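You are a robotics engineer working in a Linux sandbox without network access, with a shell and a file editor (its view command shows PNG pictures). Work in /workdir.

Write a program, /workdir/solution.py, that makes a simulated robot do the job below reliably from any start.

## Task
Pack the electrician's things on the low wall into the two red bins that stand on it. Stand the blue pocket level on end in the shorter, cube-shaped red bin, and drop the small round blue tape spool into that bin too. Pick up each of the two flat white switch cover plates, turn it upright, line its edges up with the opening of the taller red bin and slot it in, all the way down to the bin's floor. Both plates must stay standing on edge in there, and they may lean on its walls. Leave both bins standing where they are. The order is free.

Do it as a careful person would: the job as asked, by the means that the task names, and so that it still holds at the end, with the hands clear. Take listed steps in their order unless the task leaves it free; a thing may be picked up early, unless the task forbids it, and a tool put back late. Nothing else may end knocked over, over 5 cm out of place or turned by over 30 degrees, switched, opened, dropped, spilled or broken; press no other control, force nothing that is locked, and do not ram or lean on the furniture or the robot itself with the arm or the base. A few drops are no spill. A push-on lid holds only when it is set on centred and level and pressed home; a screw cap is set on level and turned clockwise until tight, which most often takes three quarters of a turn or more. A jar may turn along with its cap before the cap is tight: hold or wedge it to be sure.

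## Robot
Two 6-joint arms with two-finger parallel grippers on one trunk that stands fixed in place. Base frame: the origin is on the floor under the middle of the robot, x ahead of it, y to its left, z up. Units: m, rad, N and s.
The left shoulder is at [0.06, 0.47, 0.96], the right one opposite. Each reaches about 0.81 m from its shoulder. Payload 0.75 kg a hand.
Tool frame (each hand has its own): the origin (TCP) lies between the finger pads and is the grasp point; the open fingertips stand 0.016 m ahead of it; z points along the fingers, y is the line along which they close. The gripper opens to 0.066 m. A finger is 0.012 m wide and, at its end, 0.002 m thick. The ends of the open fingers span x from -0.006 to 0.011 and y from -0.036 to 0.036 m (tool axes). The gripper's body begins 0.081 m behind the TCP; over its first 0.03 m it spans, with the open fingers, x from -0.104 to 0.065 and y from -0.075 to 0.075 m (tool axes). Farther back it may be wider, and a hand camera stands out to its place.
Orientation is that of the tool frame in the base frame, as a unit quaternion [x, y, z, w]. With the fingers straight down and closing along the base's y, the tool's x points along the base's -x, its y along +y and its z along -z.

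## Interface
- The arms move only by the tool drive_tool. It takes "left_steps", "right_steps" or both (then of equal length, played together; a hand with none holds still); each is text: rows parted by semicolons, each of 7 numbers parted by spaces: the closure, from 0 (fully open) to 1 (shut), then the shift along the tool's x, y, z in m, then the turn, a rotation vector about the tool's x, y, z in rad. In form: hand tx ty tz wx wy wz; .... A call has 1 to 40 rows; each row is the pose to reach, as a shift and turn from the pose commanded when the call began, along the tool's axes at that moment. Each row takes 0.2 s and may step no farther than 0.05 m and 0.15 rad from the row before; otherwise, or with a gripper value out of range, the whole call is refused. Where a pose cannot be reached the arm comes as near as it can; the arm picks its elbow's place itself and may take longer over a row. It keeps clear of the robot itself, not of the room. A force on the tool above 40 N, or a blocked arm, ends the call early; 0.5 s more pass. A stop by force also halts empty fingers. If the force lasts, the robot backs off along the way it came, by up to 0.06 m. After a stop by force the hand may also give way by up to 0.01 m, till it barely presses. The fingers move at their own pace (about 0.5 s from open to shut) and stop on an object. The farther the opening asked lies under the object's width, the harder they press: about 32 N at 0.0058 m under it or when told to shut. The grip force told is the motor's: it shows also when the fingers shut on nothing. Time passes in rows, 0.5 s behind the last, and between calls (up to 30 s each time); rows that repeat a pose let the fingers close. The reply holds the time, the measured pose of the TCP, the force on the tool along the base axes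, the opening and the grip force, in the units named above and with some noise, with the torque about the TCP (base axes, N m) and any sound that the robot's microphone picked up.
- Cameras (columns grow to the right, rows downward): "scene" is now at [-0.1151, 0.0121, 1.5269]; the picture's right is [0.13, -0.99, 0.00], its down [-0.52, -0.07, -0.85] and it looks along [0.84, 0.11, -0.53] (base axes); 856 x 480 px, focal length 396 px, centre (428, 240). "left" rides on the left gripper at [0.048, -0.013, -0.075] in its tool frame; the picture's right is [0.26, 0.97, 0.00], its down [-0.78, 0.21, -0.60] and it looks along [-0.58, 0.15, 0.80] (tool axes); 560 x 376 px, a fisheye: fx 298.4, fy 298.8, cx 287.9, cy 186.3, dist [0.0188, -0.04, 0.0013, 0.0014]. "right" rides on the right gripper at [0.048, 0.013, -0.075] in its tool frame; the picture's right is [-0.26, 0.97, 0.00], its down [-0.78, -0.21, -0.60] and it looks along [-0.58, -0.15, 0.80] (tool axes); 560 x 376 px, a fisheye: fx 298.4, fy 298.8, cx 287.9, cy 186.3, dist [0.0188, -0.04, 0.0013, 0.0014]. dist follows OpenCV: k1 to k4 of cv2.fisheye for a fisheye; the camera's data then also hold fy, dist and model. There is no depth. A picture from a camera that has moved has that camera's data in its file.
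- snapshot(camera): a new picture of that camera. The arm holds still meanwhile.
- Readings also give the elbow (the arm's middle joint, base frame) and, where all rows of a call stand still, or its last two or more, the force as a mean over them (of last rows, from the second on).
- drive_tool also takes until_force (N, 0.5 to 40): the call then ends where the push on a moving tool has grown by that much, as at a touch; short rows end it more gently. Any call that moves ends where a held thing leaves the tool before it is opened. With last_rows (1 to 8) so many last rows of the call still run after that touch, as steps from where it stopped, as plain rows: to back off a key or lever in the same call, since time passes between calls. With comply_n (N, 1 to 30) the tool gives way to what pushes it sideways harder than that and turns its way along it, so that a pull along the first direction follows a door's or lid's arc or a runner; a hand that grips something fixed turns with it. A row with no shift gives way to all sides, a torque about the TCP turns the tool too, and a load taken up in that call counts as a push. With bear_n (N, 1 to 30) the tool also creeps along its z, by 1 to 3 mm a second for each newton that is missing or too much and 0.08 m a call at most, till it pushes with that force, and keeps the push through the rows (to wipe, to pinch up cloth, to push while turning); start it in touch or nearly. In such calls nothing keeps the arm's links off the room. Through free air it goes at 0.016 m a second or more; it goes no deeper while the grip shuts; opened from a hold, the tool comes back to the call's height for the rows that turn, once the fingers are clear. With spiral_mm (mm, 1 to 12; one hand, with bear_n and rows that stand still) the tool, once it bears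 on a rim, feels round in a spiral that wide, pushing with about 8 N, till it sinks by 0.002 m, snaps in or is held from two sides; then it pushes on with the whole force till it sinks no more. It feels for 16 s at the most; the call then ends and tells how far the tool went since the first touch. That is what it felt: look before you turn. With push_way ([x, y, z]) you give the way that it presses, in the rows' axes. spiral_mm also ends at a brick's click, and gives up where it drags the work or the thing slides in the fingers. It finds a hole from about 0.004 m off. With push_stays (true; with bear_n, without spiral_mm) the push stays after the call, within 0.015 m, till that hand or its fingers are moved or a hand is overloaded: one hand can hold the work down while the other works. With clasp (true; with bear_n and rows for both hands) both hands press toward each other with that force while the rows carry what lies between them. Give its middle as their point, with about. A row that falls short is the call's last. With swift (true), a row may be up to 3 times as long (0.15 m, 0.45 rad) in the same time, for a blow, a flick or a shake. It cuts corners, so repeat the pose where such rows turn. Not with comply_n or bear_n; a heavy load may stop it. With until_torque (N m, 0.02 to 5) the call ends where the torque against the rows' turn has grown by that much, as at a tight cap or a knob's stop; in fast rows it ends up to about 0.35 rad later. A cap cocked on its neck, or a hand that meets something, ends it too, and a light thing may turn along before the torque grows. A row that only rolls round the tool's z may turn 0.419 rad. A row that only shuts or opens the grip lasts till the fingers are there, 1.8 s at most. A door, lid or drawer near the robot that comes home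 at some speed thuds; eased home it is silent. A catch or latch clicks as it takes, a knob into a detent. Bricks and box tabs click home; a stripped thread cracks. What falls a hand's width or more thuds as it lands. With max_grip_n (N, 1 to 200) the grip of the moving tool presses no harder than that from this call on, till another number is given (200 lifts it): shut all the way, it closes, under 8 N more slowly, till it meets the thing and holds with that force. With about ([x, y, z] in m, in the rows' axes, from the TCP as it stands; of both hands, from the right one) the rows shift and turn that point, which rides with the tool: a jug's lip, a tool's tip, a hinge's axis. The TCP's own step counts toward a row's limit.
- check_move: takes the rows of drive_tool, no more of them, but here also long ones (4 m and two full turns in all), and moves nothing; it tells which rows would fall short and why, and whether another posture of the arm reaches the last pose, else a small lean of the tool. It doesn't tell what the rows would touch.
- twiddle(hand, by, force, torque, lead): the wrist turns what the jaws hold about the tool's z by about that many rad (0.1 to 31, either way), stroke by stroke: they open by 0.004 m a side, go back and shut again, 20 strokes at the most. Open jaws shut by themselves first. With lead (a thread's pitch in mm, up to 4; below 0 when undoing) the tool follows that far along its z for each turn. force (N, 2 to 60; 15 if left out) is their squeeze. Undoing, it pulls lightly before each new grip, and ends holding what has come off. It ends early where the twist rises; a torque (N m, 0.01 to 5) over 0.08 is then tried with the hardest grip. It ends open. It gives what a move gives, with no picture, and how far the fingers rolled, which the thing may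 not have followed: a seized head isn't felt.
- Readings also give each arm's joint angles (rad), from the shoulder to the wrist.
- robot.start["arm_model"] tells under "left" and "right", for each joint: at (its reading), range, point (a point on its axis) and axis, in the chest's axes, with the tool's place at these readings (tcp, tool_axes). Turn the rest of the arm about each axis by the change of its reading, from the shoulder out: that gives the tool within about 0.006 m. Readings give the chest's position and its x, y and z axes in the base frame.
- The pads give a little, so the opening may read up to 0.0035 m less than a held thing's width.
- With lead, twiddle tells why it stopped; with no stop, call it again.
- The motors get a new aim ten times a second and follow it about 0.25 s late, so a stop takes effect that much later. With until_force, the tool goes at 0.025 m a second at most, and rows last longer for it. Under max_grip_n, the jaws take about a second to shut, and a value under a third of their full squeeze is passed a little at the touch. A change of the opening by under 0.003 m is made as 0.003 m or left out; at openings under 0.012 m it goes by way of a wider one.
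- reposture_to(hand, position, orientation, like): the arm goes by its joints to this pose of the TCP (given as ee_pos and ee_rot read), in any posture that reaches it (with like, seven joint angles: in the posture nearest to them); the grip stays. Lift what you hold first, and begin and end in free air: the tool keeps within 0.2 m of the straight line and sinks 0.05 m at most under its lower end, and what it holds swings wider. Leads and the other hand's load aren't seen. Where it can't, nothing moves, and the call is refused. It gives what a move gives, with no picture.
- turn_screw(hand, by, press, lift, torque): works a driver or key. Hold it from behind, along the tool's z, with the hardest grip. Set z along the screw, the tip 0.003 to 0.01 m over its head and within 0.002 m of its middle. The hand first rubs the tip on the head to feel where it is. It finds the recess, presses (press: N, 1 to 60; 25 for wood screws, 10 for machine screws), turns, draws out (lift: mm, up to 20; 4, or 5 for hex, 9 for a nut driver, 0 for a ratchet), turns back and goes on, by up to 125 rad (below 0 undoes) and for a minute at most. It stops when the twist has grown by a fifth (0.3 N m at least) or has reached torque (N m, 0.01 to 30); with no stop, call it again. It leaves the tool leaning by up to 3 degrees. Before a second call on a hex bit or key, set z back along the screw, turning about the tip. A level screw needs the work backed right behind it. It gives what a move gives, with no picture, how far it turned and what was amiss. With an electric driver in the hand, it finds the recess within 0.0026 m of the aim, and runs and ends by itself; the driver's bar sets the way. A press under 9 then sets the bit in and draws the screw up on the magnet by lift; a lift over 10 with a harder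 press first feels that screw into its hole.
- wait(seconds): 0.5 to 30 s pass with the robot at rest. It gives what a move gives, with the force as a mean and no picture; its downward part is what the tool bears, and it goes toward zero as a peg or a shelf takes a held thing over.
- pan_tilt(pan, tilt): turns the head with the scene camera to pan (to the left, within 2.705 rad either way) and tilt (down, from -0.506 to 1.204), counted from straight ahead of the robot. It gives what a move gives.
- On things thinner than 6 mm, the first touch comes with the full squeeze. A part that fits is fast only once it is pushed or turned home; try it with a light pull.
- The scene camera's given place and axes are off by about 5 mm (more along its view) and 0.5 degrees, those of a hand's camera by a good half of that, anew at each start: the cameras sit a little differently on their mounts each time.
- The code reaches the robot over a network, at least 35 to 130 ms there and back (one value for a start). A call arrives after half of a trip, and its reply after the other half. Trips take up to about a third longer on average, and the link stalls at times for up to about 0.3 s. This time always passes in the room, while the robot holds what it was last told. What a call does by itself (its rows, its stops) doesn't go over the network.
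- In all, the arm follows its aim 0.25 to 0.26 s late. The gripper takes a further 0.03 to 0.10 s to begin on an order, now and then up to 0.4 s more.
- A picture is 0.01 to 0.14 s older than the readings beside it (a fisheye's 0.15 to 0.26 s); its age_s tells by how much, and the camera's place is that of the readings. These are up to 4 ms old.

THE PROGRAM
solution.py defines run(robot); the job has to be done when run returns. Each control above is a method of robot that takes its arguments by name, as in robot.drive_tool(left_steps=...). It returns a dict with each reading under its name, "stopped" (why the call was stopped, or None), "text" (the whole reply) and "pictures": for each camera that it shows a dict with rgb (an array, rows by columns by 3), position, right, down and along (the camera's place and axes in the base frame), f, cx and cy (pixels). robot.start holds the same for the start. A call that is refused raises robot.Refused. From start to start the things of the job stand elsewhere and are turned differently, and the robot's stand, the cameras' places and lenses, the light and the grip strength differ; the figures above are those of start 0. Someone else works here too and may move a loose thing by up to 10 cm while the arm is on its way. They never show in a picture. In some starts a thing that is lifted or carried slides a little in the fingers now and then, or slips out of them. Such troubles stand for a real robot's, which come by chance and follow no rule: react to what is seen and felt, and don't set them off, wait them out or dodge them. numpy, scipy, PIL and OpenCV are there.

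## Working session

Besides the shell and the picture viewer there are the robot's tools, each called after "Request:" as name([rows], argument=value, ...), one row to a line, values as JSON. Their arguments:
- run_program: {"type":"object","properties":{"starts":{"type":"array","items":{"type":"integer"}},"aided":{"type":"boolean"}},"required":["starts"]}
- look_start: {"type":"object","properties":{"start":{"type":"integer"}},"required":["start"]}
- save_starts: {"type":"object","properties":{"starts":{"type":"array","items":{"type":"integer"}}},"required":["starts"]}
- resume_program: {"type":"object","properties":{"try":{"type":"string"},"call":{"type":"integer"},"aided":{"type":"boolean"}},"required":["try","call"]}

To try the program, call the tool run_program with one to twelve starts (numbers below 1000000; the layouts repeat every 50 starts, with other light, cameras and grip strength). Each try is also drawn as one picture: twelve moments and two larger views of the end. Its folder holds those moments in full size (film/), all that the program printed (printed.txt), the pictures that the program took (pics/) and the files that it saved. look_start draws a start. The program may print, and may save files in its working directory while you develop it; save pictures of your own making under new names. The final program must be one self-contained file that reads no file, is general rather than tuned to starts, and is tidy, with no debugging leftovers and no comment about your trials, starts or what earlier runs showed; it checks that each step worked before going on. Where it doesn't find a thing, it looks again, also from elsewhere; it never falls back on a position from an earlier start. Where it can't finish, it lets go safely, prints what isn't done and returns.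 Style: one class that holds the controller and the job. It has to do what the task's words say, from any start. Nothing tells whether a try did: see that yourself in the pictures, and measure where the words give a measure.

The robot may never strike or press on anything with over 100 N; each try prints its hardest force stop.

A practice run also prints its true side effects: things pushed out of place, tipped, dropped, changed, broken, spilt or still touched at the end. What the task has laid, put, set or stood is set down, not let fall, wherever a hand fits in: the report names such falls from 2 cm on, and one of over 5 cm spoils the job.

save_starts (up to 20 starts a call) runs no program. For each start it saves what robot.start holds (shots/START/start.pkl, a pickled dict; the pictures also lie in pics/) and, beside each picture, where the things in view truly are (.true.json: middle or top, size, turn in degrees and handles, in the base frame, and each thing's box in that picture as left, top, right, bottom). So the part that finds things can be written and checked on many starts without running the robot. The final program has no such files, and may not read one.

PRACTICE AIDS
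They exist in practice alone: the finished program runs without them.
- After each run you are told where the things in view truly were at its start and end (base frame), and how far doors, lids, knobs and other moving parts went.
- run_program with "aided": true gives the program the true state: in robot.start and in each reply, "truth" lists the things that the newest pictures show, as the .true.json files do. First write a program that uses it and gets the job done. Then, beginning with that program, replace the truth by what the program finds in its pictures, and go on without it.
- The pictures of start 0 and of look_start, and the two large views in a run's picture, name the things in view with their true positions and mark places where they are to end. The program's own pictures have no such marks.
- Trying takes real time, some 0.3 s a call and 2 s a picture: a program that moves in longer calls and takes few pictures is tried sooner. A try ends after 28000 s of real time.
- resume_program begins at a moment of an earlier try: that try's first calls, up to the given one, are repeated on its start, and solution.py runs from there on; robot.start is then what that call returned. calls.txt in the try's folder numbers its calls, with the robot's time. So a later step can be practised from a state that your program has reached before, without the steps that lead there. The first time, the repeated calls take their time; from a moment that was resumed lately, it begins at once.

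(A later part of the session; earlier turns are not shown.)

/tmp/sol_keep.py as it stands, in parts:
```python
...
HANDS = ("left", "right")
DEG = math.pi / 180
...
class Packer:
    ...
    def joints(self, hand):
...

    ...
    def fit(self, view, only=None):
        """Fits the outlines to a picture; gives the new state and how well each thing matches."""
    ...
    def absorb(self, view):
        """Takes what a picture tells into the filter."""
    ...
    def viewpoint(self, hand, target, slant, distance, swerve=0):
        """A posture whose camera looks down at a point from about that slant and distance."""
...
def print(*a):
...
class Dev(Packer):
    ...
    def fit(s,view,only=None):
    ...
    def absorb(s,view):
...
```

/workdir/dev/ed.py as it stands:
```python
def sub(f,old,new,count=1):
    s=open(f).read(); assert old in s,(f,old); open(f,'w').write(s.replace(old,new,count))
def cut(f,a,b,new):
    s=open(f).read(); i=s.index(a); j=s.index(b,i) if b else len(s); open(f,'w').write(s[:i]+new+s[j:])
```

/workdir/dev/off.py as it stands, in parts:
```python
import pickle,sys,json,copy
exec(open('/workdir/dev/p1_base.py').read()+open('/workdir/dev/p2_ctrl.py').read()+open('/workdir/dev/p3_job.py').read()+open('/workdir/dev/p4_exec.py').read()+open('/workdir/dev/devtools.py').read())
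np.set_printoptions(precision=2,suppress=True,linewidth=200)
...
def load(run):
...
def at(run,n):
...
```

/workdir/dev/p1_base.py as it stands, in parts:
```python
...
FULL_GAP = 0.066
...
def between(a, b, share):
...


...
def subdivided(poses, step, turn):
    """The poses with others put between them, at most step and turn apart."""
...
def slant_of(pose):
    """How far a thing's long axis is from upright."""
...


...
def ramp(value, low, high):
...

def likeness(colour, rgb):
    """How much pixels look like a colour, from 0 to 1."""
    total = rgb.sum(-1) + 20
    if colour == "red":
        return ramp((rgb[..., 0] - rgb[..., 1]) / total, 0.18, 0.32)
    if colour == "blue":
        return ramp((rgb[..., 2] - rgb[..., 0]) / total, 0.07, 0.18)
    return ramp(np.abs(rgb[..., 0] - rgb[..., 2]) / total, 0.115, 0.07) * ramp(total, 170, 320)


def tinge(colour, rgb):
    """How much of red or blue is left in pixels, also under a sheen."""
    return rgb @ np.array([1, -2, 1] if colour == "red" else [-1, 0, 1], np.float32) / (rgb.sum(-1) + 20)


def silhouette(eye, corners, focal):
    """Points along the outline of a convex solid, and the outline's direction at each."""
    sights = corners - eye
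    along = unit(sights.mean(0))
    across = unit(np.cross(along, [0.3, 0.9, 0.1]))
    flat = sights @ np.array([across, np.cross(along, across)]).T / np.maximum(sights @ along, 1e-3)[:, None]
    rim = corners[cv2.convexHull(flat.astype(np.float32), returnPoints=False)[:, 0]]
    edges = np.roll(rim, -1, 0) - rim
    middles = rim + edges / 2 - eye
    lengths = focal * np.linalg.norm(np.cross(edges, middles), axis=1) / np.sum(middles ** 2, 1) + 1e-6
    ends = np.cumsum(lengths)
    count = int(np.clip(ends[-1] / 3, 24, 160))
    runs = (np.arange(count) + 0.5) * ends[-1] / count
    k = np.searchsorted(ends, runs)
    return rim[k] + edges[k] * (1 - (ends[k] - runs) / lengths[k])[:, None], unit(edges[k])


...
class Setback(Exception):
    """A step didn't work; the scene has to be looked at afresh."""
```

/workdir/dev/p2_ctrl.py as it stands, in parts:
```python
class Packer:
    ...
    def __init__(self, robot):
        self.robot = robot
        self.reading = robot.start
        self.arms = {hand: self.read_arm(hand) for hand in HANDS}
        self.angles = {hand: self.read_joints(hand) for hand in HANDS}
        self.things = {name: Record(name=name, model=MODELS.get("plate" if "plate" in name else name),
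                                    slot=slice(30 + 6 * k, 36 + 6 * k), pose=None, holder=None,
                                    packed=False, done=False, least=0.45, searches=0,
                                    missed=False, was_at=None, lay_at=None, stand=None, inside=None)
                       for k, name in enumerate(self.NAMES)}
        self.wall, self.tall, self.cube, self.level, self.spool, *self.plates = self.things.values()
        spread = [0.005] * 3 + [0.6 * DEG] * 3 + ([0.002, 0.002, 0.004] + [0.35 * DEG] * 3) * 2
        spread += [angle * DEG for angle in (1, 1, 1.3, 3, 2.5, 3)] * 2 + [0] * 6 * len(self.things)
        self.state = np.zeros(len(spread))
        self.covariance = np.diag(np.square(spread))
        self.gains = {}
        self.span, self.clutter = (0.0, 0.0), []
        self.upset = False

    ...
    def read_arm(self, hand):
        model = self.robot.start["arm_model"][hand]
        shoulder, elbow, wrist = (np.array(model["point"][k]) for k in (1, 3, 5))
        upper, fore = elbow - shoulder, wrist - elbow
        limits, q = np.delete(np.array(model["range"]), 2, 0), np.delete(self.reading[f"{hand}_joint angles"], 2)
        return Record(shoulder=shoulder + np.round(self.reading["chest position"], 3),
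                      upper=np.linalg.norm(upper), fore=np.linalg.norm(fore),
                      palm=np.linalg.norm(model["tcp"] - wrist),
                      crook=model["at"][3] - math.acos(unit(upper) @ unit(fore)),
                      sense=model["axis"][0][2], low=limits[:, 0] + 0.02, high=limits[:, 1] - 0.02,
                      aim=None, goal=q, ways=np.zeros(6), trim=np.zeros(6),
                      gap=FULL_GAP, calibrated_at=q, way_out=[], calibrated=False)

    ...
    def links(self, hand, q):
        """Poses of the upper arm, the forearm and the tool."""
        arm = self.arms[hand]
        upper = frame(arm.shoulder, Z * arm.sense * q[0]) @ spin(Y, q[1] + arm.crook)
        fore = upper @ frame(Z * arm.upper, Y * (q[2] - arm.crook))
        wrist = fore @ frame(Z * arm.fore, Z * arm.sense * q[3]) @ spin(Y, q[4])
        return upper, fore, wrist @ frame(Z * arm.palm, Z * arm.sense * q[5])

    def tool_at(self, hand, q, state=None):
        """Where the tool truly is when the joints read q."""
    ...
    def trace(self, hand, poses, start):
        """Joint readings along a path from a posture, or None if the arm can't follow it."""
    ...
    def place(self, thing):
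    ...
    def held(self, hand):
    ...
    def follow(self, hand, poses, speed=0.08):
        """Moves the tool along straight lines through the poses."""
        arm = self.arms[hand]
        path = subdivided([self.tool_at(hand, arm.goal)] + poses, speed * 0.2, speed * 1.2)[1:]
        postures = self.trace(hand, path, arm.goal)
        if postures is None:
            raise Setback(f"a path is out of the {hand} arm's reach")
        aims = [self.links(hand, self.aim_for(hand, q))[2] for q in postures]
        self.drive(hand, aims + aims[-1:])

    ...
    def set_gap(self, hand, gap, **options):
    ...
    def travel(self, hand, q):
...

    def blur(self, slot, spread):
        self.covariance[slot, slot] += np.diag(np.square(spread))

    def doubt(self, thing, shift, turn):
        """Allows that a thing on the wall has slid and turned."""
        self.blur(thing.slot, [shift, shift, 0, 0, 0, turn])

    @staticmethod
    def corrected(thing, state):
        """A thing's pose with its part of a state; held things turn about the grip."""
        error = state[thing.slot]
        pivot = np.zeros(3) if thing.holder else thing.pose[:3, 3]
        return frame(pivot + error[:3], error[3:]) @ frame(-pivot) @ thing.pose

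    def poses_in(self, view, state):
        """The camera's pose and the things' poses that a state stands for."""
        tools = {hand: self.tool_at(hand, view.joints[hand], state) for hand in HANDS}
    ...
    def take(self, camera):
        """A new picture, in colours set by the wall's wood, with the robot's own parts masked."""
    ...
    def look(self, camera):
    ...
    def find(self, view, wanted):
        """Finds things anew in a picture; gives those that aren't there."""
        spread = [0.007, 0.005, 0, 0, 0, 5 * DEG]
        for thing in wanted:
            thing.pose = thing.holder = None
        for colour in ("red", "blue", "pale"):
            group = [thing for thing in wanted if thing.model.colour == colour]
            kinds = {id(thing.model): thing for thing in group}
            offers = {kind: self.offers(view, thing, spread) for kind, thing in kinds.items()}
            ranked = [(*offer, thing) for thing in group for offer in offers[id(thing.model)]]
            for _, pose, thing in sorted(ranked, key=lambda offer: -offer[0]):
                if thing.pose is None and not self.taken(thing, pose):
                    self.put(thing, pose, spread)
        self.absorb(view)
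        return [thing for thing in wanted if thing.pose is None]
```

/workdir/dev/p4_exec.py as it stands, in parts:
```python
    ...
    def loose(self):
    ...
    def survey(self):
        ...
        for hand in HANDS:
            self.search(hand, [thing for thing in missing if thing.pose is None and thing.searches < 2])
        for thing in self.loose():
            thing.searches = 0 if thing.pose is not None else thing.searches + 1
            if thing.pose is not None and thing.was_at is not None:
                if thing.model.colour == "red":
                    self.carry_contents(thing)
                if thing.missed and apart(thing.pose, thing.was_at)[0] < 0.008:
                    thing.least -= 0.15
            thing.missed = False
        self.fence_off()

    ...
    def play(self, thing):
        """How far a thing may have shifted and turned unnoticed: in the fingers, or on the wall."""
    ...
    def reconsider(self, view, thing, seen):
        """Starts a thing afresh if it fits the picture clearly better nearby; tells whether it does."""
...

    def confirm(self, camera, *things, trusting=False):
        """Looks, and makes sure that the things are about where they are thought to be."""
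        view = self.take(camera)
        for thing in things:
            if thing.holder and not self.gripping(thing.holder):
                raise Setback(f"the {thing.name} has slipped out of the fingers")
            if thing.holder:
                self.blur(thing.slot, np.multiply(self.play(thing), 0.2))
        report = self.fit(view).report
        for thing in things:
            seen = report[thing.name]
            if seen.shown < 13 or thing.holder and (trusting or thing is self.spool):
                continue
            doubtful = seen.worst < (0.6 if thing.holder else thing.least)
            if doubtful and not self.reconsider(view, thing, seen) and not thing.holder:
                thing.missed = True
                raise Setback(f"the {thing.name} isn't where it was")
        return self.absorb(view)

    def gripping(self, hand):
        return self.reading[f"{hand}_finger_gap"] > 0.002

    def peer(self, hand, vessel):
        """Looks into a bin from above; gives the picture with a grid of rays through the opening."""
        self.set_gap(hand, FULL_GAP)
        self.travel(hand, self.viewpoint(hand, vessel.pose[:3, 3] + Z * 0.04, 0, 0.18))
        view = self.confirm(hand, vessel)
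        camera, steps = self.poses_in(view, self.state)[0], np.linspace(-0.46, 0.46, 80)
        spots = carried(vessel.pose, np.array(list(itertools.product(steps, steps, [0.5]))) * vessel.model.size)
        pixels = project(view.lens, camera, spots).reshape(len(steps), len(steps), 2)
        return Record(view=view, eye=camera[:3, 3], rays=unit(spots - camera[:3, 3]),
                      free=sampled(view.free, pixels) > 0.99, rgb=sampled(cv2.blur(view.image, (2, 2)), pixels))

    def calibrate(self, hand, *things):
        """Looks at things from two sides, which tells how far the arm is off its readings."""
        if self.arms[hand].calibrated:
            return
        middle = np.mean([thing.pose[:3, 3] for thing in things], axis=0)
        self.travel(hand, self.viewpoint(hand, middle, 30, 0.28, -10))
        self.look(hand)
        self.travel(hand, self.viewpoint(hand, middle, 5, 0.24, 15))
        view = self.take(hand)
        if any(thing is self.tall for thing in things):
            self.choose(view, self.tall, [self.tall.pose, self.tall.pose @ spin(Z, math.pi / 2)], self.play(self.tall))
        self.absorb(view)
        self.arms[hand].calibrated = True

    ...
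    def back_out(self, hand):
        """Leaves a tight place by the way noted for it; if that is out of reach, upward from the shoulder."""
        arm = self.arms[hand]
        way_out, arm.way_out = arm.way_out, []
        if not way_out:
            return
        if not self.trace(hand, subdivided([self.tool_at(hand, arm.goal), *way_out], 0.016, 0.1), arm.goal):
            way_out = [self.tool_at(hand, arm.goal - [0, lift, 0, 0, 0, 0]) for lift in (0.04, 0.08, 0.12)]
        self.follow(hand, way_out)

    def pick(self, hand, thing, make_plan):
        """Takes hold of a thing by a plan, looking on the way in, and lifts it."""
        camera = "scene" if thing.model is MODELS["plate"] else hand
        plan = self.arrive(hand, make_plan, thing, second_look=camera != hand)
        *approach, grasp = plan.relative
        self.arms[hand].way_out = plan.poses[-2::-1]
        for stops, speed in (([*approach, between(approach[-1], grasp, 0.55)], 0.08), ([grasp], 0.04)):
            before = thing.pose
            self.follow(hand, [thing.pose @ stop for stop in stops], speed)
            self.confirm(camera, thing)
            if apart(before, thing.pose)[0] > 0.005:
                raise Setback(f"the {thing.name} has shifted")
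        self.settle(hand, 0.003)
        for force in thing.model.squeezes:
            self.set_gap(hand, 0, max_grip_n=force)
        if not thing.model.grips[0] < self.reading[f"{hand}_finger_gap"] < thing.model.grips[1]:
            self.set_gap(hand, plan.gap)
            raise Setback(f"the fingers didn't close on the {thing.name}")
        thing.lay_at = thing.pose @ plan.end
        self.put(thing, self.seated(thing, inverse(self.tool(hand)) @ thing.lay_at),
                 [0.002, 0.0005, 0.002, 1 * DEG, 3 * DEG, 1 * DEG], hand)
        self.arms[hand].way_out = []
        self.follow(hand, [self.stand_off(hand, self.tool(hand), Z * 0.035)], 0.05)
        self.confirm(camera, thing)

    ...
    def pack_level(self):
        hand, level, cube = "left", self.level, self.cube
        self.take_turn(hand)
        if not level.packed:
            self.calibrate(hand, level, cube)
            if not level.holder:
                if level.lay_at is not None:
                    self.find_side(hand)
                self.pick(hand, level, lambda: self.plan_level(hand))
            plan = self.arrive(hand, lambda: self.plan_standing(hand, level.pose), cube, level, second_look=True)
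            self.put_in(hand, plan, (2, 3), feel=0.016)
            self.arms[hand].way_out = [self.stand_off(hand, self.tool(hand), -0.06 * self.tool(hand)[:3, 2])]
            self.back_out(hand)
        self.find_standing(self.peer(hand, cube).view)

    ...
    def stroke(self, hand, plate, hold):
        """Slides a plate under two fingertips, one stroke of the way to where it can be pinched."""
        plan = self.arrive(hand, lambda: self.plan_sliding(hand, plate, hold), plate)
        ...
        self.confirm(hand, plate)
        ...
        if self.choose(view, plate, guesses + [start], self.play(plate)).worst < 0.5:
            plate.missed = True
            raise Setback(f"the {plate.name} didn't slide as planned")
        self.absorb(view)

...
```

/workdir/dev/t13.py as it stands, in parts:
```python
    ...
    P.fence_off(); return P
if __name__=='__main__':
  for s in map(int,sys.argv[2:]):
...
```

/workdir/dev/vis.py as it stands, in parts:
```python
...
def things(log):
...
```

```bash
cd /workdir/dev; rm -rf bak; mkdir bak; cp p?_*.py harness.py bak/; python3 - <<'E'
from ed import *
sub('p1_base.py','''        return ramp((rgb[..., 0] - rgb[..., 1]) / total, 0.18, 0.32)
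''','''        return ramp(np.minimum(tinge(colour, rgb), (rgb[..., 0] - rgb[..., 1]) / total), 0.08, 0.18)
''')
s=open('p1_base.py').read()
i=s.index('def tinge'); j=s.index('def silhouette'); t=s[i:j]; s=s[:i]+s[j:]; s=s.replace('def likeness',t+'def likeness'); open('p1_base.py','w').write(s)
E
cat t34.py; (OMP_NUM_THREADS=1 python3 t34.py s0-30 > /tmp/o1 2>&1 & OMP_NUM_THREADS=1 python3 t34.py 022 023 > /tmp/o2 2>&1; wait); cat /tmp/o1 /tmp/o2 | cut -c1-170 | tail -60
```

```text
exec(open('off.py').read())
import glob
np.set_printoptions(precision=0,suppress=True,linewidth=200)
def one(P,v,truth,name):
    P.find_wall(v); miss=P.find(v,P.loose())
    c={n:(d,y) for n,d,y,k,t in compare(P,truth)}; rep=P.fit(v).report
    ref=np.median([d for d,y in c.values()],0)
    print(name,'miss',[t.name[:4] for t in miss],' '.join('%s %.2f(%.0f,%.0f,%.0f°)'%(n[:4],rep[n].worst,*(d-ref)[:2],y) for n,(d,y) in c.items()),flush=True)
for a in sys.argv[1:]:
    if a[0]=='s':
        for s in range(*map(int,a[1:].split('-'))):
            st=pickle.load(open(f'../shots/{s}/start.pkl','rb')); P=Packer(Fake(st))
            P.order=lambda c,**k: st
            one(P,P.take('scene'),json.load(open(f'../shots/{s}/pics/000_scene.true.json'))['things'],s)
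    else:
        for run in sorted(glob.glob(f'../runs/{a}*')):
            run=run.split('/')[-1]; L=load(run); r=[r for r in L['views'] if r['n']==3][0]; P=restore(L,r); v=r['view']; P.angles=v.joints
            one(P,v,truthlist(v),run)
0 miss [] tall 0.94(3,1,-90°) leve 0.84(0,1,-0°) spoo 0.86(1,0,0°) firs 0.98(-2,-2,-0°) seco 0.16(-22,-6,-0°)
1 miss ['tall'] leve 0.91(-1,-0,-1°) spoo 0.94(1,-0,0°) firs 0.82(3,1,1°) seco 0.95(-3,0,-0°)
2 miss ['seco'] tall 0.76(-1,0,0°) cube 0.93(-1,-2,-0°) leve 0.85(0,-1,-0°) spoo 0.89(1,0,0°) firs 0.83(4,1,-0°)
3 miss [] tall 0.89(-0,-0,0°) cube 0.90(0,-1,1°) leve 0.81(2,0,-0°) spoo 0.84(2,0,0°) firs 0.85(-1,2,-0°) seco 0.86(-0,-0,0°)
4 miss ['tall', 'cube', 'leve', 'spoo', 'seco'] firs 0.86(0,0,-0°)
5 miss [] tall 0.97(6,-0,87°) leve 0.75(0,3,1°) spoo 0.85(1,1,0°) firs 0.93(-0,-2,2°) seco 0.74(-1,0,0°)
6 miss [] leve 0.77(-0,0,0°) spoo 0.85(1,1,0°) firs 0.94(-2,-0,0°) seco 0.60(0,-0,-0°)
7 miss ['seco'] tall 0.83(-0,1,-0°) leve 0.74(0,-1,-0°) spoo 0.82(2,-1,0°) firs 0.93(-1,5,0°)
8 miss [] tall 0.75(0,-1,1°) cube 0.74(-3,1,0°) leve 0.83(1,2,-0°) spoo 0.91(3,1,0°) firs 0.95(-0,-5,0°) seco 0.84(-0,-2,1°)
9 miss [] tall 0.92(-9,8,9°) leve 0.79(0,1,0°) spoo 0.80(1,0,0°) firs 0.85(4,-2,0°) seco 0.62(-2,-1,-1°)
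10 miss ['leve', 'seco'] tall 0.06(-38,2,85°) spoo 0.86(0,0,0°) firs 0.80(1,-6,0°)
11 miss ['seco'] tall 0.91(-2,-1,-0°) leve 1.00(-1,2,1°) spoo 0.94(2,1,0°) firs 0.58(1,-2,-0°)
12 miss [] tall 0.93(-0,0,0°) leve 0.82(0,-0,1°) spoo 0.85(2,1,0°) firs 0.81(-1,-4,0°) seco 0.58(0,0,0°)
13 miss ['seco'] tall 0.00(-44,14,-82°) cube 0.97(-2,0,0°) leve 0.81(0,0,0°) spoo 0.93(1,-2,0°) firs 0.83(4,-3,0°)
14 miss [] tall 0.96(-0,-1,0°) cube 0.96(-1,4,0°) leve 0.90(1,1,0°) spoo 0.87(2,0,0°) firs 0.96(-3,-3,-1°) seco 0.74(0,-0,2°)
15 miss [] tall 0.83(0,-4,-10°) leve 0.92(-1,10,0°) spoo 0.96(2,6,0°) firs 0.88(1,0,-1°) seco 0.94(-5,-0,-0°)
16 miss [] tall 0.68(-13,5,-2°) leve 0.87(0,-2,0°) spoo 0.87(1,-1,0°) firs 0.90(-3,0,-0°) seco 0.70(4,1,1°)
17 miss ['tall', 'leve', 'seco'] spoo 0.87(1,0,0°) firs 0.94(-1,-0,1°)
18 miss ['leve', 'seco'] tall 0.79(-13,0,-84°) spoo 0.85(3,2,0°) firs 0.88(0,-2,0°)
19 miss ['tall', 'seco'] leve 0.99(-4,0,3°) spoo 0.89(0,0,0°) firs 0.89(2,-3,-0°)
20 miss ['seco'] tall 0.92(-2,-0,-1°) leve 0.81(-1,2,0°) spoo 0.90(1,0,0°) firs 0.73(3,-3,-1°)
21 miss ['tall', 'seco'] cube 0.93(-2,1,-0°) leve 0.64(-1,1,0°) spoo 0.87(1,-1,0°) firs 0.91(3,-2,-0°)
22 miss [] tall 0.91(-0,-0,1°) leve 0.80(0,0,1°) spoo 0.84(1,-0,0°) firs 0.88(-2,2,1°) seco 0.91(3,2,3°)
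23 miss [] tall 0.50(-4,-9,80°) leve 0.83(0,0,0°) spoo 0.82(0,0,0°) firs 0.71(-2,-2,-0°) seco 0.75(4,0,-0°)
24 miss ['seco'] tall 0.86(-4,-1,-1°) leve 0.75(-1,2,-0°) spoo 0.90(1,1,0°) firs 0.98(4,-3,0°)
25 miss ['tall'] leve 0.93(-1,-1,0°) spoo 0.96(1,1,0°) firs 0.80(-4,-2,-0°) seco 0.76(3,3,-0°)
26 miss ['tall', 'seco'] cube 0.84(-1,1,-1°) leve 0.90(1,0,1°) spoo 0.87(3,-0,0°) firs 0.97(-1,-2,0°)
27 miss [] tall 0.89(0,0,-2°) leve 0.80(-1,2,2°) spoo 0.95(2,2,0°) firs 0.81(-1,-5,0°) seco 0.56(0,-2,1°)
28 miss ['cube'] tall 0.83(0,0,-2°) leve 0.85(1,-1,2°) spoo 0.88(2,-1,0°) firs 0.84(-2,1,0°) seco 0.60(-4,4,0°)
29 miss ['seco'] tall 0.06(-21,26,-2°) leve 0.85(-0,-2,-0°) spoo 0.86(0,-2,0°) firs 0.78(4,2,-0°)
022_start10 miss [] cube 0.89(0,4,-0°) leve 0.84(1,2,0°) spoo 0.88(3,0,0°) firs 0.95(-2,-2,0°) seco 0.63(-1,-2,-0°)
022_start11 miss [] cube 0.92(-2,2,-0°) leve 0.89(0,1,1°) spoo 0.94(2,0,0°) firs 0.84(-2,-7,-0°) seco 0.72(2,-4,0°)
022_start12 miss [] cube 0.88(-1,-2,1°) leve 0.84(1,-1,0°) spoo 0.83(3,0,0°) firs 0.92(-0,1,-0°) seco 0.54(0,0,0°)
022_start14 miss [] cube 0.95(0,2,-0°) leve 0.88(1,0,0°) spoo 0.90(2,-0,0°) firs 0.86(-2,0,-0°) seco 0.85(-1,-1,-0°)
022_start24 miss [] cube 0.83(-3,1,1°) leve 0.74(0,1,0°) spoo 0.90(3,0,0°) firs 0.92(-2,-5,-0°) seco 0.62(1,-4,0°)
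022_start26 miss [] cube 0.72(0,3,1°) leve 0.89(2,0,1°) spoo 0.86(3,0,0°) firs 0.95(-0,-2,-1°) seco 0.90(-1,-4,-0°)
022_start5 miss [] cube 0.93(0,2,-0°) leve 0.77(1,1,1°) spoo 0.87(2,0,0°) firs 0.95(-1,-2,1°) seco 0.82(-1,-1,1°)
022_start6 miss [] cube 0.95(-0,0,-0°) leve 0.72(1,0,0°) spoo 0.85(3,0,0°) firs 0.95(0,-2,-0°) seco 0.56(-1,-2,-0°)
023_start15 miss [] cube 0.94(-0,3,-1°) leve 0.87(0,1,0°) spoo 0.94(2,0,0°) firs 0.96(-2,-4,0°) seco 0.63(0,-3,-0°)
023_start16 miss [] cube 0.91(-0,-1,0°) leve 0.82(1,-0,-1°) spoo 0.86(3,0,0°) firs 0.98(-1,2,-0°) seco 0.61(0,1,-0°)
023_start17 miss [] cube 0.92(-1,2,-0°) leve 0.88(0,2,0°) spoo 0.89(1,0,0°) firs 0.97(-3,-2,0°) seco 0.64(0,-1,-0°)
023_start18 miss [] cube 0.85(-1,0,-0°) leve 0.73(0,0,1°) spoo 0.85(3,1,0°) firs 0.93(-1,-5,-0°) seco 0.62(0,-3,-0°)
023_start19 miss [] cube 0.91(-0,4,-0°) leve 0.73(-3,2,2°) spoo 0.86(2,0,0°) firs 0.83(0,-6,-0°) seco 0.64(2,-3,1°)
023_start20 miss [] cube 0.95(-1,2,0°) leve 0.82(0,1,0°) spoo 0.84(2,0,0°) firs 0.93(-2,-3,-0°) seco 0.59(0,-3,0°)
023_start21 miss [] cube 0.95(-1,2,-0°) leve 0.76(0,2,0°) spoo 0.90(1,0,0°) firs 0.83(-1,-7,0°) seco 0.60(0,-4,-1°)
023_start22 miss [] cube 0.92(0,2,-0°) leve 0.82(0,0,0°) spoo 0.88(2,0,0°) firs 0.82(-1,-1,0°) seco 0.90(-0,-1,0°)
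023_start23 miss [] cube 0.95(0,1,0°) leve 0.82(1,1,0°) spoo 0.82(2,0,0°) firs 0.99(-1,-2,0°) seco 0.59(-1,-1,-0°)
023_start25 miss [] cube 0.83(0,2,0°) leve 0.81(1,1,-0°) spoo 0.88(2,0,0°) firs 0.91(-1,-5,-0°) seco 0.55(-0,-4,-1°)
023_start27 miss [] cube 0.80(-0,1,-0°) leve 0.70(-0,0,2°) spoo 0.92(4,0,0°) firs 0.83(0,-4,0°) seco 0.54(1,-2,0°)
023_start28 miss [] cube 0.95(0,-2,0°) leve 0.70(2,0,0°) spoo 0.88(2,-0,0°) firs 0.86(-1,1,0°) seco 0.53(-4,3,1°)
```

```bash
cd /workdir/dev; grep -v "^   c\|ROUTE" ../runs/023_start17/debug.txt | cut -c1-200 | head -24; cat > t40.py <<'E'
exec(open('off.py').read())
# replay the filter over views a..b of a run (no actions between)
def replay(L,a,b,verbose=True):
    P,v=at(L,a)
    for h in HANDS: P.arms[h].calibrated_at=v.joints[h]
    for r in L['views']:
        if a<=r['n']<=b:
            v=r['view']; P.angles=v.joints; P.reading=r['reading']
            res=P.fit(v); P.absorb(v)
            if verbose: print(' v%d %s sur %.0f'%(r['n'],v.camera,res.surprise),' '.join('%s %.2f/%d;'%(n[:4],q.worst,q.shown) for n,q in res.report.items() if q.shown>3),P.state[18:30]/DEG)
    return P
if __name__=='__main__':
    replay(load(sys.argv[1]),int(sys.argv[2]),int(sys.argv[3]))
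E
python3 t40.py 023_start17 4 8
```

```text
 v03 c11 scene sur 1 wall 1.00/42; tall 0.87/56; cube 0.87/49 (2,0,0,-0°); leve 0.88/39 (2,-1,-0,0°); spoo 0.89/24 (4,-3,0,0°); firs 0.96/32 (-0,-5,-0,0°); seco 0.64/33 (3,-4,-0,-0°);
 v04 c15 left sur 5 wall 1.00/40; cube 0.71/136 (2,2,0,0°); leve 0.92/69 (3,-0,-0,-0°);
 v05 c18 left sur 7 cube 0.75/139 (3,3,0,0°); leve 0.35/100 (3,1,-0,-0°);
  PLAN level 0.2s ('cl 0.0127', array([ 0.76,  0.8 ,  0.85, -0.57,  1.47,  1.67]), '')
   RECONSIDER v6 level 0.42/0.12/123 False moved 0 mm 0°
Setback: the level isn't where it was
 v07 c26 scene sur 0 wall 0.99/42; tall 0.85/55; cube 0.91/49 (3,3,0,0°); leve 0.88/39 (3,1,-0,-0°); spoo 0.90/24 (5,-1,0,0°); firs 0.96/32 (1,-4,-0,0°); seco 0.67/32 (4,-3,-0,-0°);
  PLAN level 0.1s ('cl 0.0127', array([ 0.76,  0.8 ,  0.85, -0.57,  1.47,  1.67]), '')
   RECONSIDER v8 level 0.43/0.12/123 False moved 0 mm 0°
Setback: the level isn't where it was
 v09 c35 scene sur 0 wall 0.99/42; tall 0.86/55; cube 0.92/49 (3,3,0,-0°); leve 0.89/39 (3,1,-0,-0°); spoo 0.89/24 (5,-1,0,0°); firs 0.96/32 (1,-4,-0,0°); seco 0.67/32 (4,-3,-0,-0°);
  PLAN level 0.2s ('cl 0.0127', array([ 0.76,  0.8 ,  0.84, -0.57,  1.47,  1.67]), '')
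   RECONSIDER v10 level 0.43/0.12/122 False moved 0 mm 0°
Setback: the level isn't where it was
 v11 c44 scene sur 0 wall 0.99/42; tall 0.83/55; cube 0.92/49 (3,3,0,-0°); leve 0.88/39 (3,1,-0,-0°); spoo 0.90/24 (5,-1,0,0°); firs 0.96/32 (1,-4,-0,-0°); seco 0.68/32 (4,-3,-0,-0°);
  PLAN level 0.1s ('cl 0.0127', array([ 0.76,  0.8 ,  0.84, -0.57,  1.47,  1.67]), '')
 v12 c48 left sur 7 wall 0.00/14; cube 0.30/89 (4,2,0,-0°); leve 0.13/123 (5,0,-0,0°);
 v13 c51 left sur 8 cube 0.31/95 (3,2,0,-0°); leve 0.39/120 (3,1,-0,0°);
 v14 c54 left sur 0 cube 0.45/96 (3,2,0,-0°); leve 0.18/115 (3,1,-0,0°);
   STOP 58 stopped in row 1 (left hand): the force on the tool passed its limit at 40 N (the readings are from after the stop); the commanded pose is now the measured one
Setback: the left arm was stopped: stopped in row 1 (left hand): the force on the tool passed its limit at 40 N (the readings are from after the stop); the commanded pose is now the measured one
 v15 c65 scene sur 0 wall 0.99/42; tall 0.86/55; cube 0.92/49 (3,2,0,-0°); leve 0.91/40 (4,0,-0,-0°); spoo 0.89/24 (5,-1,0,0°); firs 0.96/32 (1,-5,-0,-0°); seco 0.68/32 (4,-3,-0,-0°);
  PLAN level 1.4s ('cl 0.0103', array([ 0.8 ,  0.86,  0.72, -0.57,  1.54,  1.78]), '')
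 v16 c69 left sur 13 wall 0.93/10; cube 0.40/101 (4,2,0,-0°); leve 0.31/128 (3,-0,-0,-0°);
 v4 left sur 6 wall 1.00/40; cube 0.82/134; leve 0.88/70; [-1.1  -0.68  0.39  3.49 -1.59  1.08  0.   -0.    0.    0.   -0.    0.  ]
 v5 left sur 7 cube 0.86/146; leve 0.93/99; [-0.99 -0.66  0.77  3.41 -2.26  1.25 -0.   -0.   -0.   -0.    0.   -0.  ]
 v6 left sur 22 wall 0.98/13; cube 0.66/99; leve 0.88/123; [-0.63 -0.08 -0.04  3.59 -2.39  1.48  0.    0.   -0.   -0.    0.   -0.  ]
 v7 scene sur 1 wall 0.98/42; tall 0.90/56; cube 0.92/50; leve 0.82/39; spoo 0.89/24; firs 0.97/32; seco 0.62/33; [-0.64 -0.06 -0.09  3.58 -2.38  1.48  0.    0.   -0.   -0.    0.   -0.  ]
 v8 left sur 0 wall 0.99/13; cube 0.72/100; leve 0.89/124; [-0.62 -0.08 -0.09  3.67 -2.34  1.49  0.    0.   -0.    0.    0.   -0.  ]
```

```bash
cd /workdir/dev; python3 - <<'E'
from ed import *
# calibration check and distrust
sub('p2_ctrl.py','''        spread += [angle * DEG for angle in (1, 1, 1.3, 3, 2.5, 3)] * 2 + [0] * 6 * len(self.things)
''','''        spread += [*JOINT_ERRORS] * 2 + [0] * 6 * len(self.things)
''')
sub('p1_base.py','WOOD = ','JOINT_ERRORS = np.array([1, 1, 1.3, 3, 2.5, 3]) * DEG\nWOOD = ')
sub('p2_ctrl.py','missed=False, was_at=None,','missed=None, touched=False, was_at=None,')
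sub('p2_ctrl.py','way_out=[], calibrated=False)','way_out=[], calibrated=False, side=1)')
sub('p2_ctrl.py','''    @staticmethod
    def corrected''','''    def distrust(self, hand):
        """Has an arm calibrated anew, from other viewpoints."""
        slot, arm = self.JOINTS[hand], self.arms[hand]
        self.covariance[slot] = self.covariance[:, slot] = 0
        self.blur(slot, JOINT_ERRORS)
        self.blur(self.MOUNT["scene"], [0.002] * 3 + [0.2 * DEG] * 3)
        for thing in self.loose():
            self.doubt(thing, 0.003, 2 * DEG)
        arm.calibrated, arm.side = False, -arm.side

    @staticmethod
    def corrected''')
sub('p4_exec.py','''                    thing.least -= 0.15
            thing.missed = False
''','''                    thing.least -= 0.05
                    if thing.missed in HANDS and not self.held(thing.missed):
                        self.distrust(thing.missed)
            thing.missed = None
''')
cut('p4_exec.py','    def confirm(self','    def gripping','''    def confirm(self, camera, *things, trusting=False):
        return self.bear_out(self.take(camera), things, trusting)

    def bear_out(self, view, things, trusting=False):
        """Makes sure by a picture that the things are about where they are thought to be."""
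        for thing in things:
            if thing.holder and not self.gripping(thing.holder):
                raise Setback(f"the {thing.name} has slipped out of the fingers")
            if thing.holder:
                self.blur(thing.slot, np.multiply(self.play(thing), 0.2))
        report = self.fit(view).report
        for thing in things:
            seen = report[thing.name]
            if seen.shown < 13 or thing.holder and (trusting or thing is self.spool):
                continue
            if seen.worst > (0.6 if thing.holder else thing.least) or self.reconsider(view, thing, seen):
                continue
            if not thing.holder:
                thing.missed = view.camera
                raise Setback(f"the {thing.name} isn't where it was")
        return self.absorb(view)

''')
sub('p4_exec.py','''        self.travel(hand, self.viewpoint(hand, middle, 30, 0.28, -10))
        self.look(hand)
        self.travel(hand, self.viewpoint(hand, middle, 5, 0.24, 15))
''','''        self.set_gap(hand, FULL_GAP)
        self.travel(hand, self.viewpoint(hand, middle, 30, 0.28, -10 * arm.side))
        self.look(hand)
        self.travel(hand, self.viewpoint(hand, middle, 5, 0.24, 15 * arm.side))
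''')
sub('p4_exec.py','''        if self.arms[hand].calibrated:
            return
''','''        arm = self.arms[hand]
        if arm.calibrated:
            return
''')
sub('p4_exec.py','''        self.absorb(view)
        self.arms[hand].calibrated = True
''','''        self.bear_out(view, things)
        arm.calibrated = True
''')
sub('p4_exec.py','            plate.missed = True\n','            plate.missed = hand\n')
sub('p4_exec.py','''                if level.lay_at is not None:
''','''                if level.touched:
''')
sub('p4_exec.py','''        self.arms[hand].way_out = plan.poses[-2::-1]
''','''        self.arms[hand].way_out, thing.touched = plan.poses[-2::-1], True
''')
sub('p4_exec.py','''        way_out, arm.way_out = arm.way_out, []
        if not way_out:
            return
        if not self.trace(hand, subdivided([self.tool_at(hand, arm.goal), *way_out], 0.016, 0.1), arm.goal):
            way_out = [self.tool_at(hand, arm.goal - [0, lift, 0, 0, 0, 0]) for lift in (0.04, 0.08, 0.12)]
        self.follow(hand, way_out)
''','''        if arm.way_out and not self.trace(hand, subdivided([self.tool_at(hand, arm.goal), *arm.way_out], 0.016, 0.1), arm.goal):
            arm.way_out = [self.tool_at(hand, arm.goal - [0, lift, 0, 0, 0, 0]) for lift in (0.04, 0.08, 0.12)]
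        while arm.way_out:
            self.follow(hand, arm.way_out[:1], 0.06)
            del arm.way_out[0]
''')
sub('p2_ctrl.py','''        path = subdivided([self.tool_at(hand, arm.goal)] + poses, speed * 0.2, speed * 1.2)[1:]
        postures = self.trace(hand, path, arm.goal)
''','''        path = subdivided([self.tool_at(hand, arm.goal)] + poses, speed * 0.2, speed * 1.2)
        postures = self.trace(hand, [between(*path[:2], 0.3), *path[1:]], arm.goal)
''')
E
cat > t41.py <<'E'
exec(open('off.py').read())
np.set_printoptions(precision=3,suppress=True,linewidth=200)
# held matches in logs: stats
import glob,re
for name in ('plate','level'):
  rows=[]
  for run in sorted(glob.glob('../runs/02[23]_*')):
    L=load(run.split('/')[-1])
    for r in L['views']:
        for k,(p,h) in r['things'].items():
            if h and name in k:
                P,v=at(L,r['n']); t=P.things[k]; P.blur(t.slot,np.multiply(P.play(t),.2)); q=P.fit(v).report[k]
                up=slant_of(P.place(t))<.8
                rows.append((v.camera!='scene',up,q.shown,q.match,q.worst,run[-11:],r['n']))
  for hand in (True,False):
    for up in (True,False):
        a=[x for x in rows if x[0]==hand and x[1]==up]
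        if not a: continue
        print(name,'hand' if hand else 'scene','upright' if up else 'flat',len(a),'shown pct',np.percentile([x[2] for x in a],[5,25,50,75]),'low:',[(x[5],x[6],x[2],round(x[3],2),round(x[4],2)) for x in a if x[2]>=13 and x[4]<.6][:22])
E
time OMP_NUM_THREADS=1 python3 t41.py | sed 's/np.float64//g; s/_start/:/g'
```

```text
plate hand upright 122 shown pct [11.05 16.   23.   31.  ] low: [('022:10', 33, 22, (0.53), (0.24)), ('023:20', 75, 17, (0.57), (0.31)), ('023:20', 77, 14, (0.57), (0.32)), ('023:20', 78, 14, (0.46), (0.19)), ('023:20', 80, 15, (0.44), (0.18)), ('023:20', 82, 14, (0.49), (0.21)), ('023:20', 83, 14, (0.46), (0.2)), ('023:23', 76, 52, (0.32), (0.44)), ('023:25', 67, 28, (0.46), (0.12))]
plate hand flat 2 shown pct [14.1 14.5 15.  15.5] low: [('023:20', 88, 14, (0.44), (0.19))]
plate scene upright 47 shown pct [ 8.  16.  23.  28.5] low: [('023:20', 76, 16, (0.08), (0.07)), ('023:20', 79, 15, (0.07), (0.07))]
plate scene flat 45 shown pct [14. 16. 19. 22.] low: [('022:11', 54, 18, (0.59), (0.33)), ('022:11', 76, 13, (0.49), (0.27))]
level hand upright 59 shown pct [45.7 61.5 76.  87. ] low: [('022:12', 10, 76, (0.84), (0.53)), ('022:12', 12, 75, (0.85), (0.54)), ('022:12', 13, 57, (0.76), (0.41)), ('022:24', 10, 92, (0.75), (0.45)), ('023:18', 10, 95, (0.72), (0.37)), ('023:20', 12, 96, (0.83), (0.58)), ('023:22', 16, 66, (0.63), (0.23))]
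level hand flat 22 shown pct [64.05 65.75 77.   94.5 ] low: []
level scene upright 21 shown pct [ 0.  0. 10. 15.] low: []
real	0m31.325s
user	0m28.153s
sys	0m2.666s
```

```bash
cd /workdir/dev; for x in 022_start10:33 023_start23:76 023_start25:67; do r=${x%:*}; n=${x#*:}; grep -B3 -A2 " v$n c" ../runs/$r/debug.txt | cut -c1-190; echo; done; python3 sheet.py 3 0.8 ../runs/022_start10/v33_right.jpg ../runs/023_start23/v76_right.jpg ../runs/023_start25/v67_right.jpg
```

```text
  PLAN tall bin 0.3s ('cl 0.0050', array([0.42, 0.35, 1.02, 0.5 , 1.19, 1.93]), (array([0.   , 0.   , 0.087]), 0.016, 16))
   ROUTE [(547, -314, 910), (549, -314, 1002), (550, -276, 1038), (552, -228, 1062), (553, -180, 1079), (555, -157, 1089), (556, -157, 1083)]
   RECONSIDER v33 second plate 0.54/0.24/22 True moved 9 mm 4°
 v33 c147 right sur 1 tall 0.80/30 (8,4,1,-0°); seco 0.97/37 (8,7,-3,2°);
 v34 c149 scene sur 2 wall 0.99/43; tall 0.70/54 (9,4,1,-0°); cube 0.73/50 (9,9,1,-0°); leve 0.75/27 (13,10,0,85°); firs 0.95/38 (9,1,-0,-0°); seco 0.98/31 (7,3,0,-1°);
  PLAN tall bin 0.4s ('cl 0.0046', array([0.42, 0.36, 1.  , 0.48, 1.22, 1.93]), (array([0.   , 0.   , 0.087]), 0.016, 16))

 v73 c295 right sur 4 wall 1.00/11; tall 0.79/94 (-3,-2,1,-1°); firs 0.98/69 (-4,-2,2,1°);
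 v74 c297 scene sur 1 wall 0.99/42; tall 0.80/54 (-3,-2,1,-1°); cube 0.93/50 (-3,1,1,0°); leve 0.90/28 (-2,1,-1,72°); firs 0.98/33 (-4,-1,1,0°);
 v75 c301 right sur 0 tall 0.96/86 (-3,-2,1,-1°); firs 0.99/69 (-4,-2,2,0°);
 v76 c305 right sur 5 tall 0.97/61 (-3,-2,1,-1°); firs 0.44/52 (-5,-1,6,-0°);
   release right at [ 0.5397 -0.2006  0.9956] err [-0.2  1.   2.7] 0.5° F [6.4, 4.6, 8.3] gap 0.0043
   c308 gap 0.013 -> 0.0133

  PLAN tall bin 0.2s ('cl 0.0031', array([0.38, 0.41, 0.89, 0.2 , 1.23, 2.89]), (array([ 0.   , -0.012, -0.087]), 0.03, 8))
   ROUTE [(543, -441, 912), (548, -441, 986), (553, -441, 1016), (558, -430, 1037), (563, -395, 1054), (568, -359, 1068), (573, -324, 1078), (578, -288, 1085), (583, -253, 1089), (588, -218,
   RECONSIDER v67 first plate 0.64/0.41/35 True moved 9 mm 1°
 v67 c278 right sur 3 tall 0.81/28 (5,2,1,0°); cube 0.68/39 (5,7,0,1°); firs 1.00/48 (7,1,-0,2°);
 v68 c280 scene sur 1 wall 0.99/41; tall 0.90/63 (5,2,1,0°); cube 0.58/50 (5,7,0,1°); leve 0.87/30 (7,6,-0,30°); firs 0.91/34 (8,2,-1,1°);
  PLAN tall bin 0.2s ('cl 0.0032', array([0.38, 0.4 , 0.91, 0.19, 1.25, 2.91]), (array([ 0.   , -0.012, -0.087]), 0.03, 8))
```

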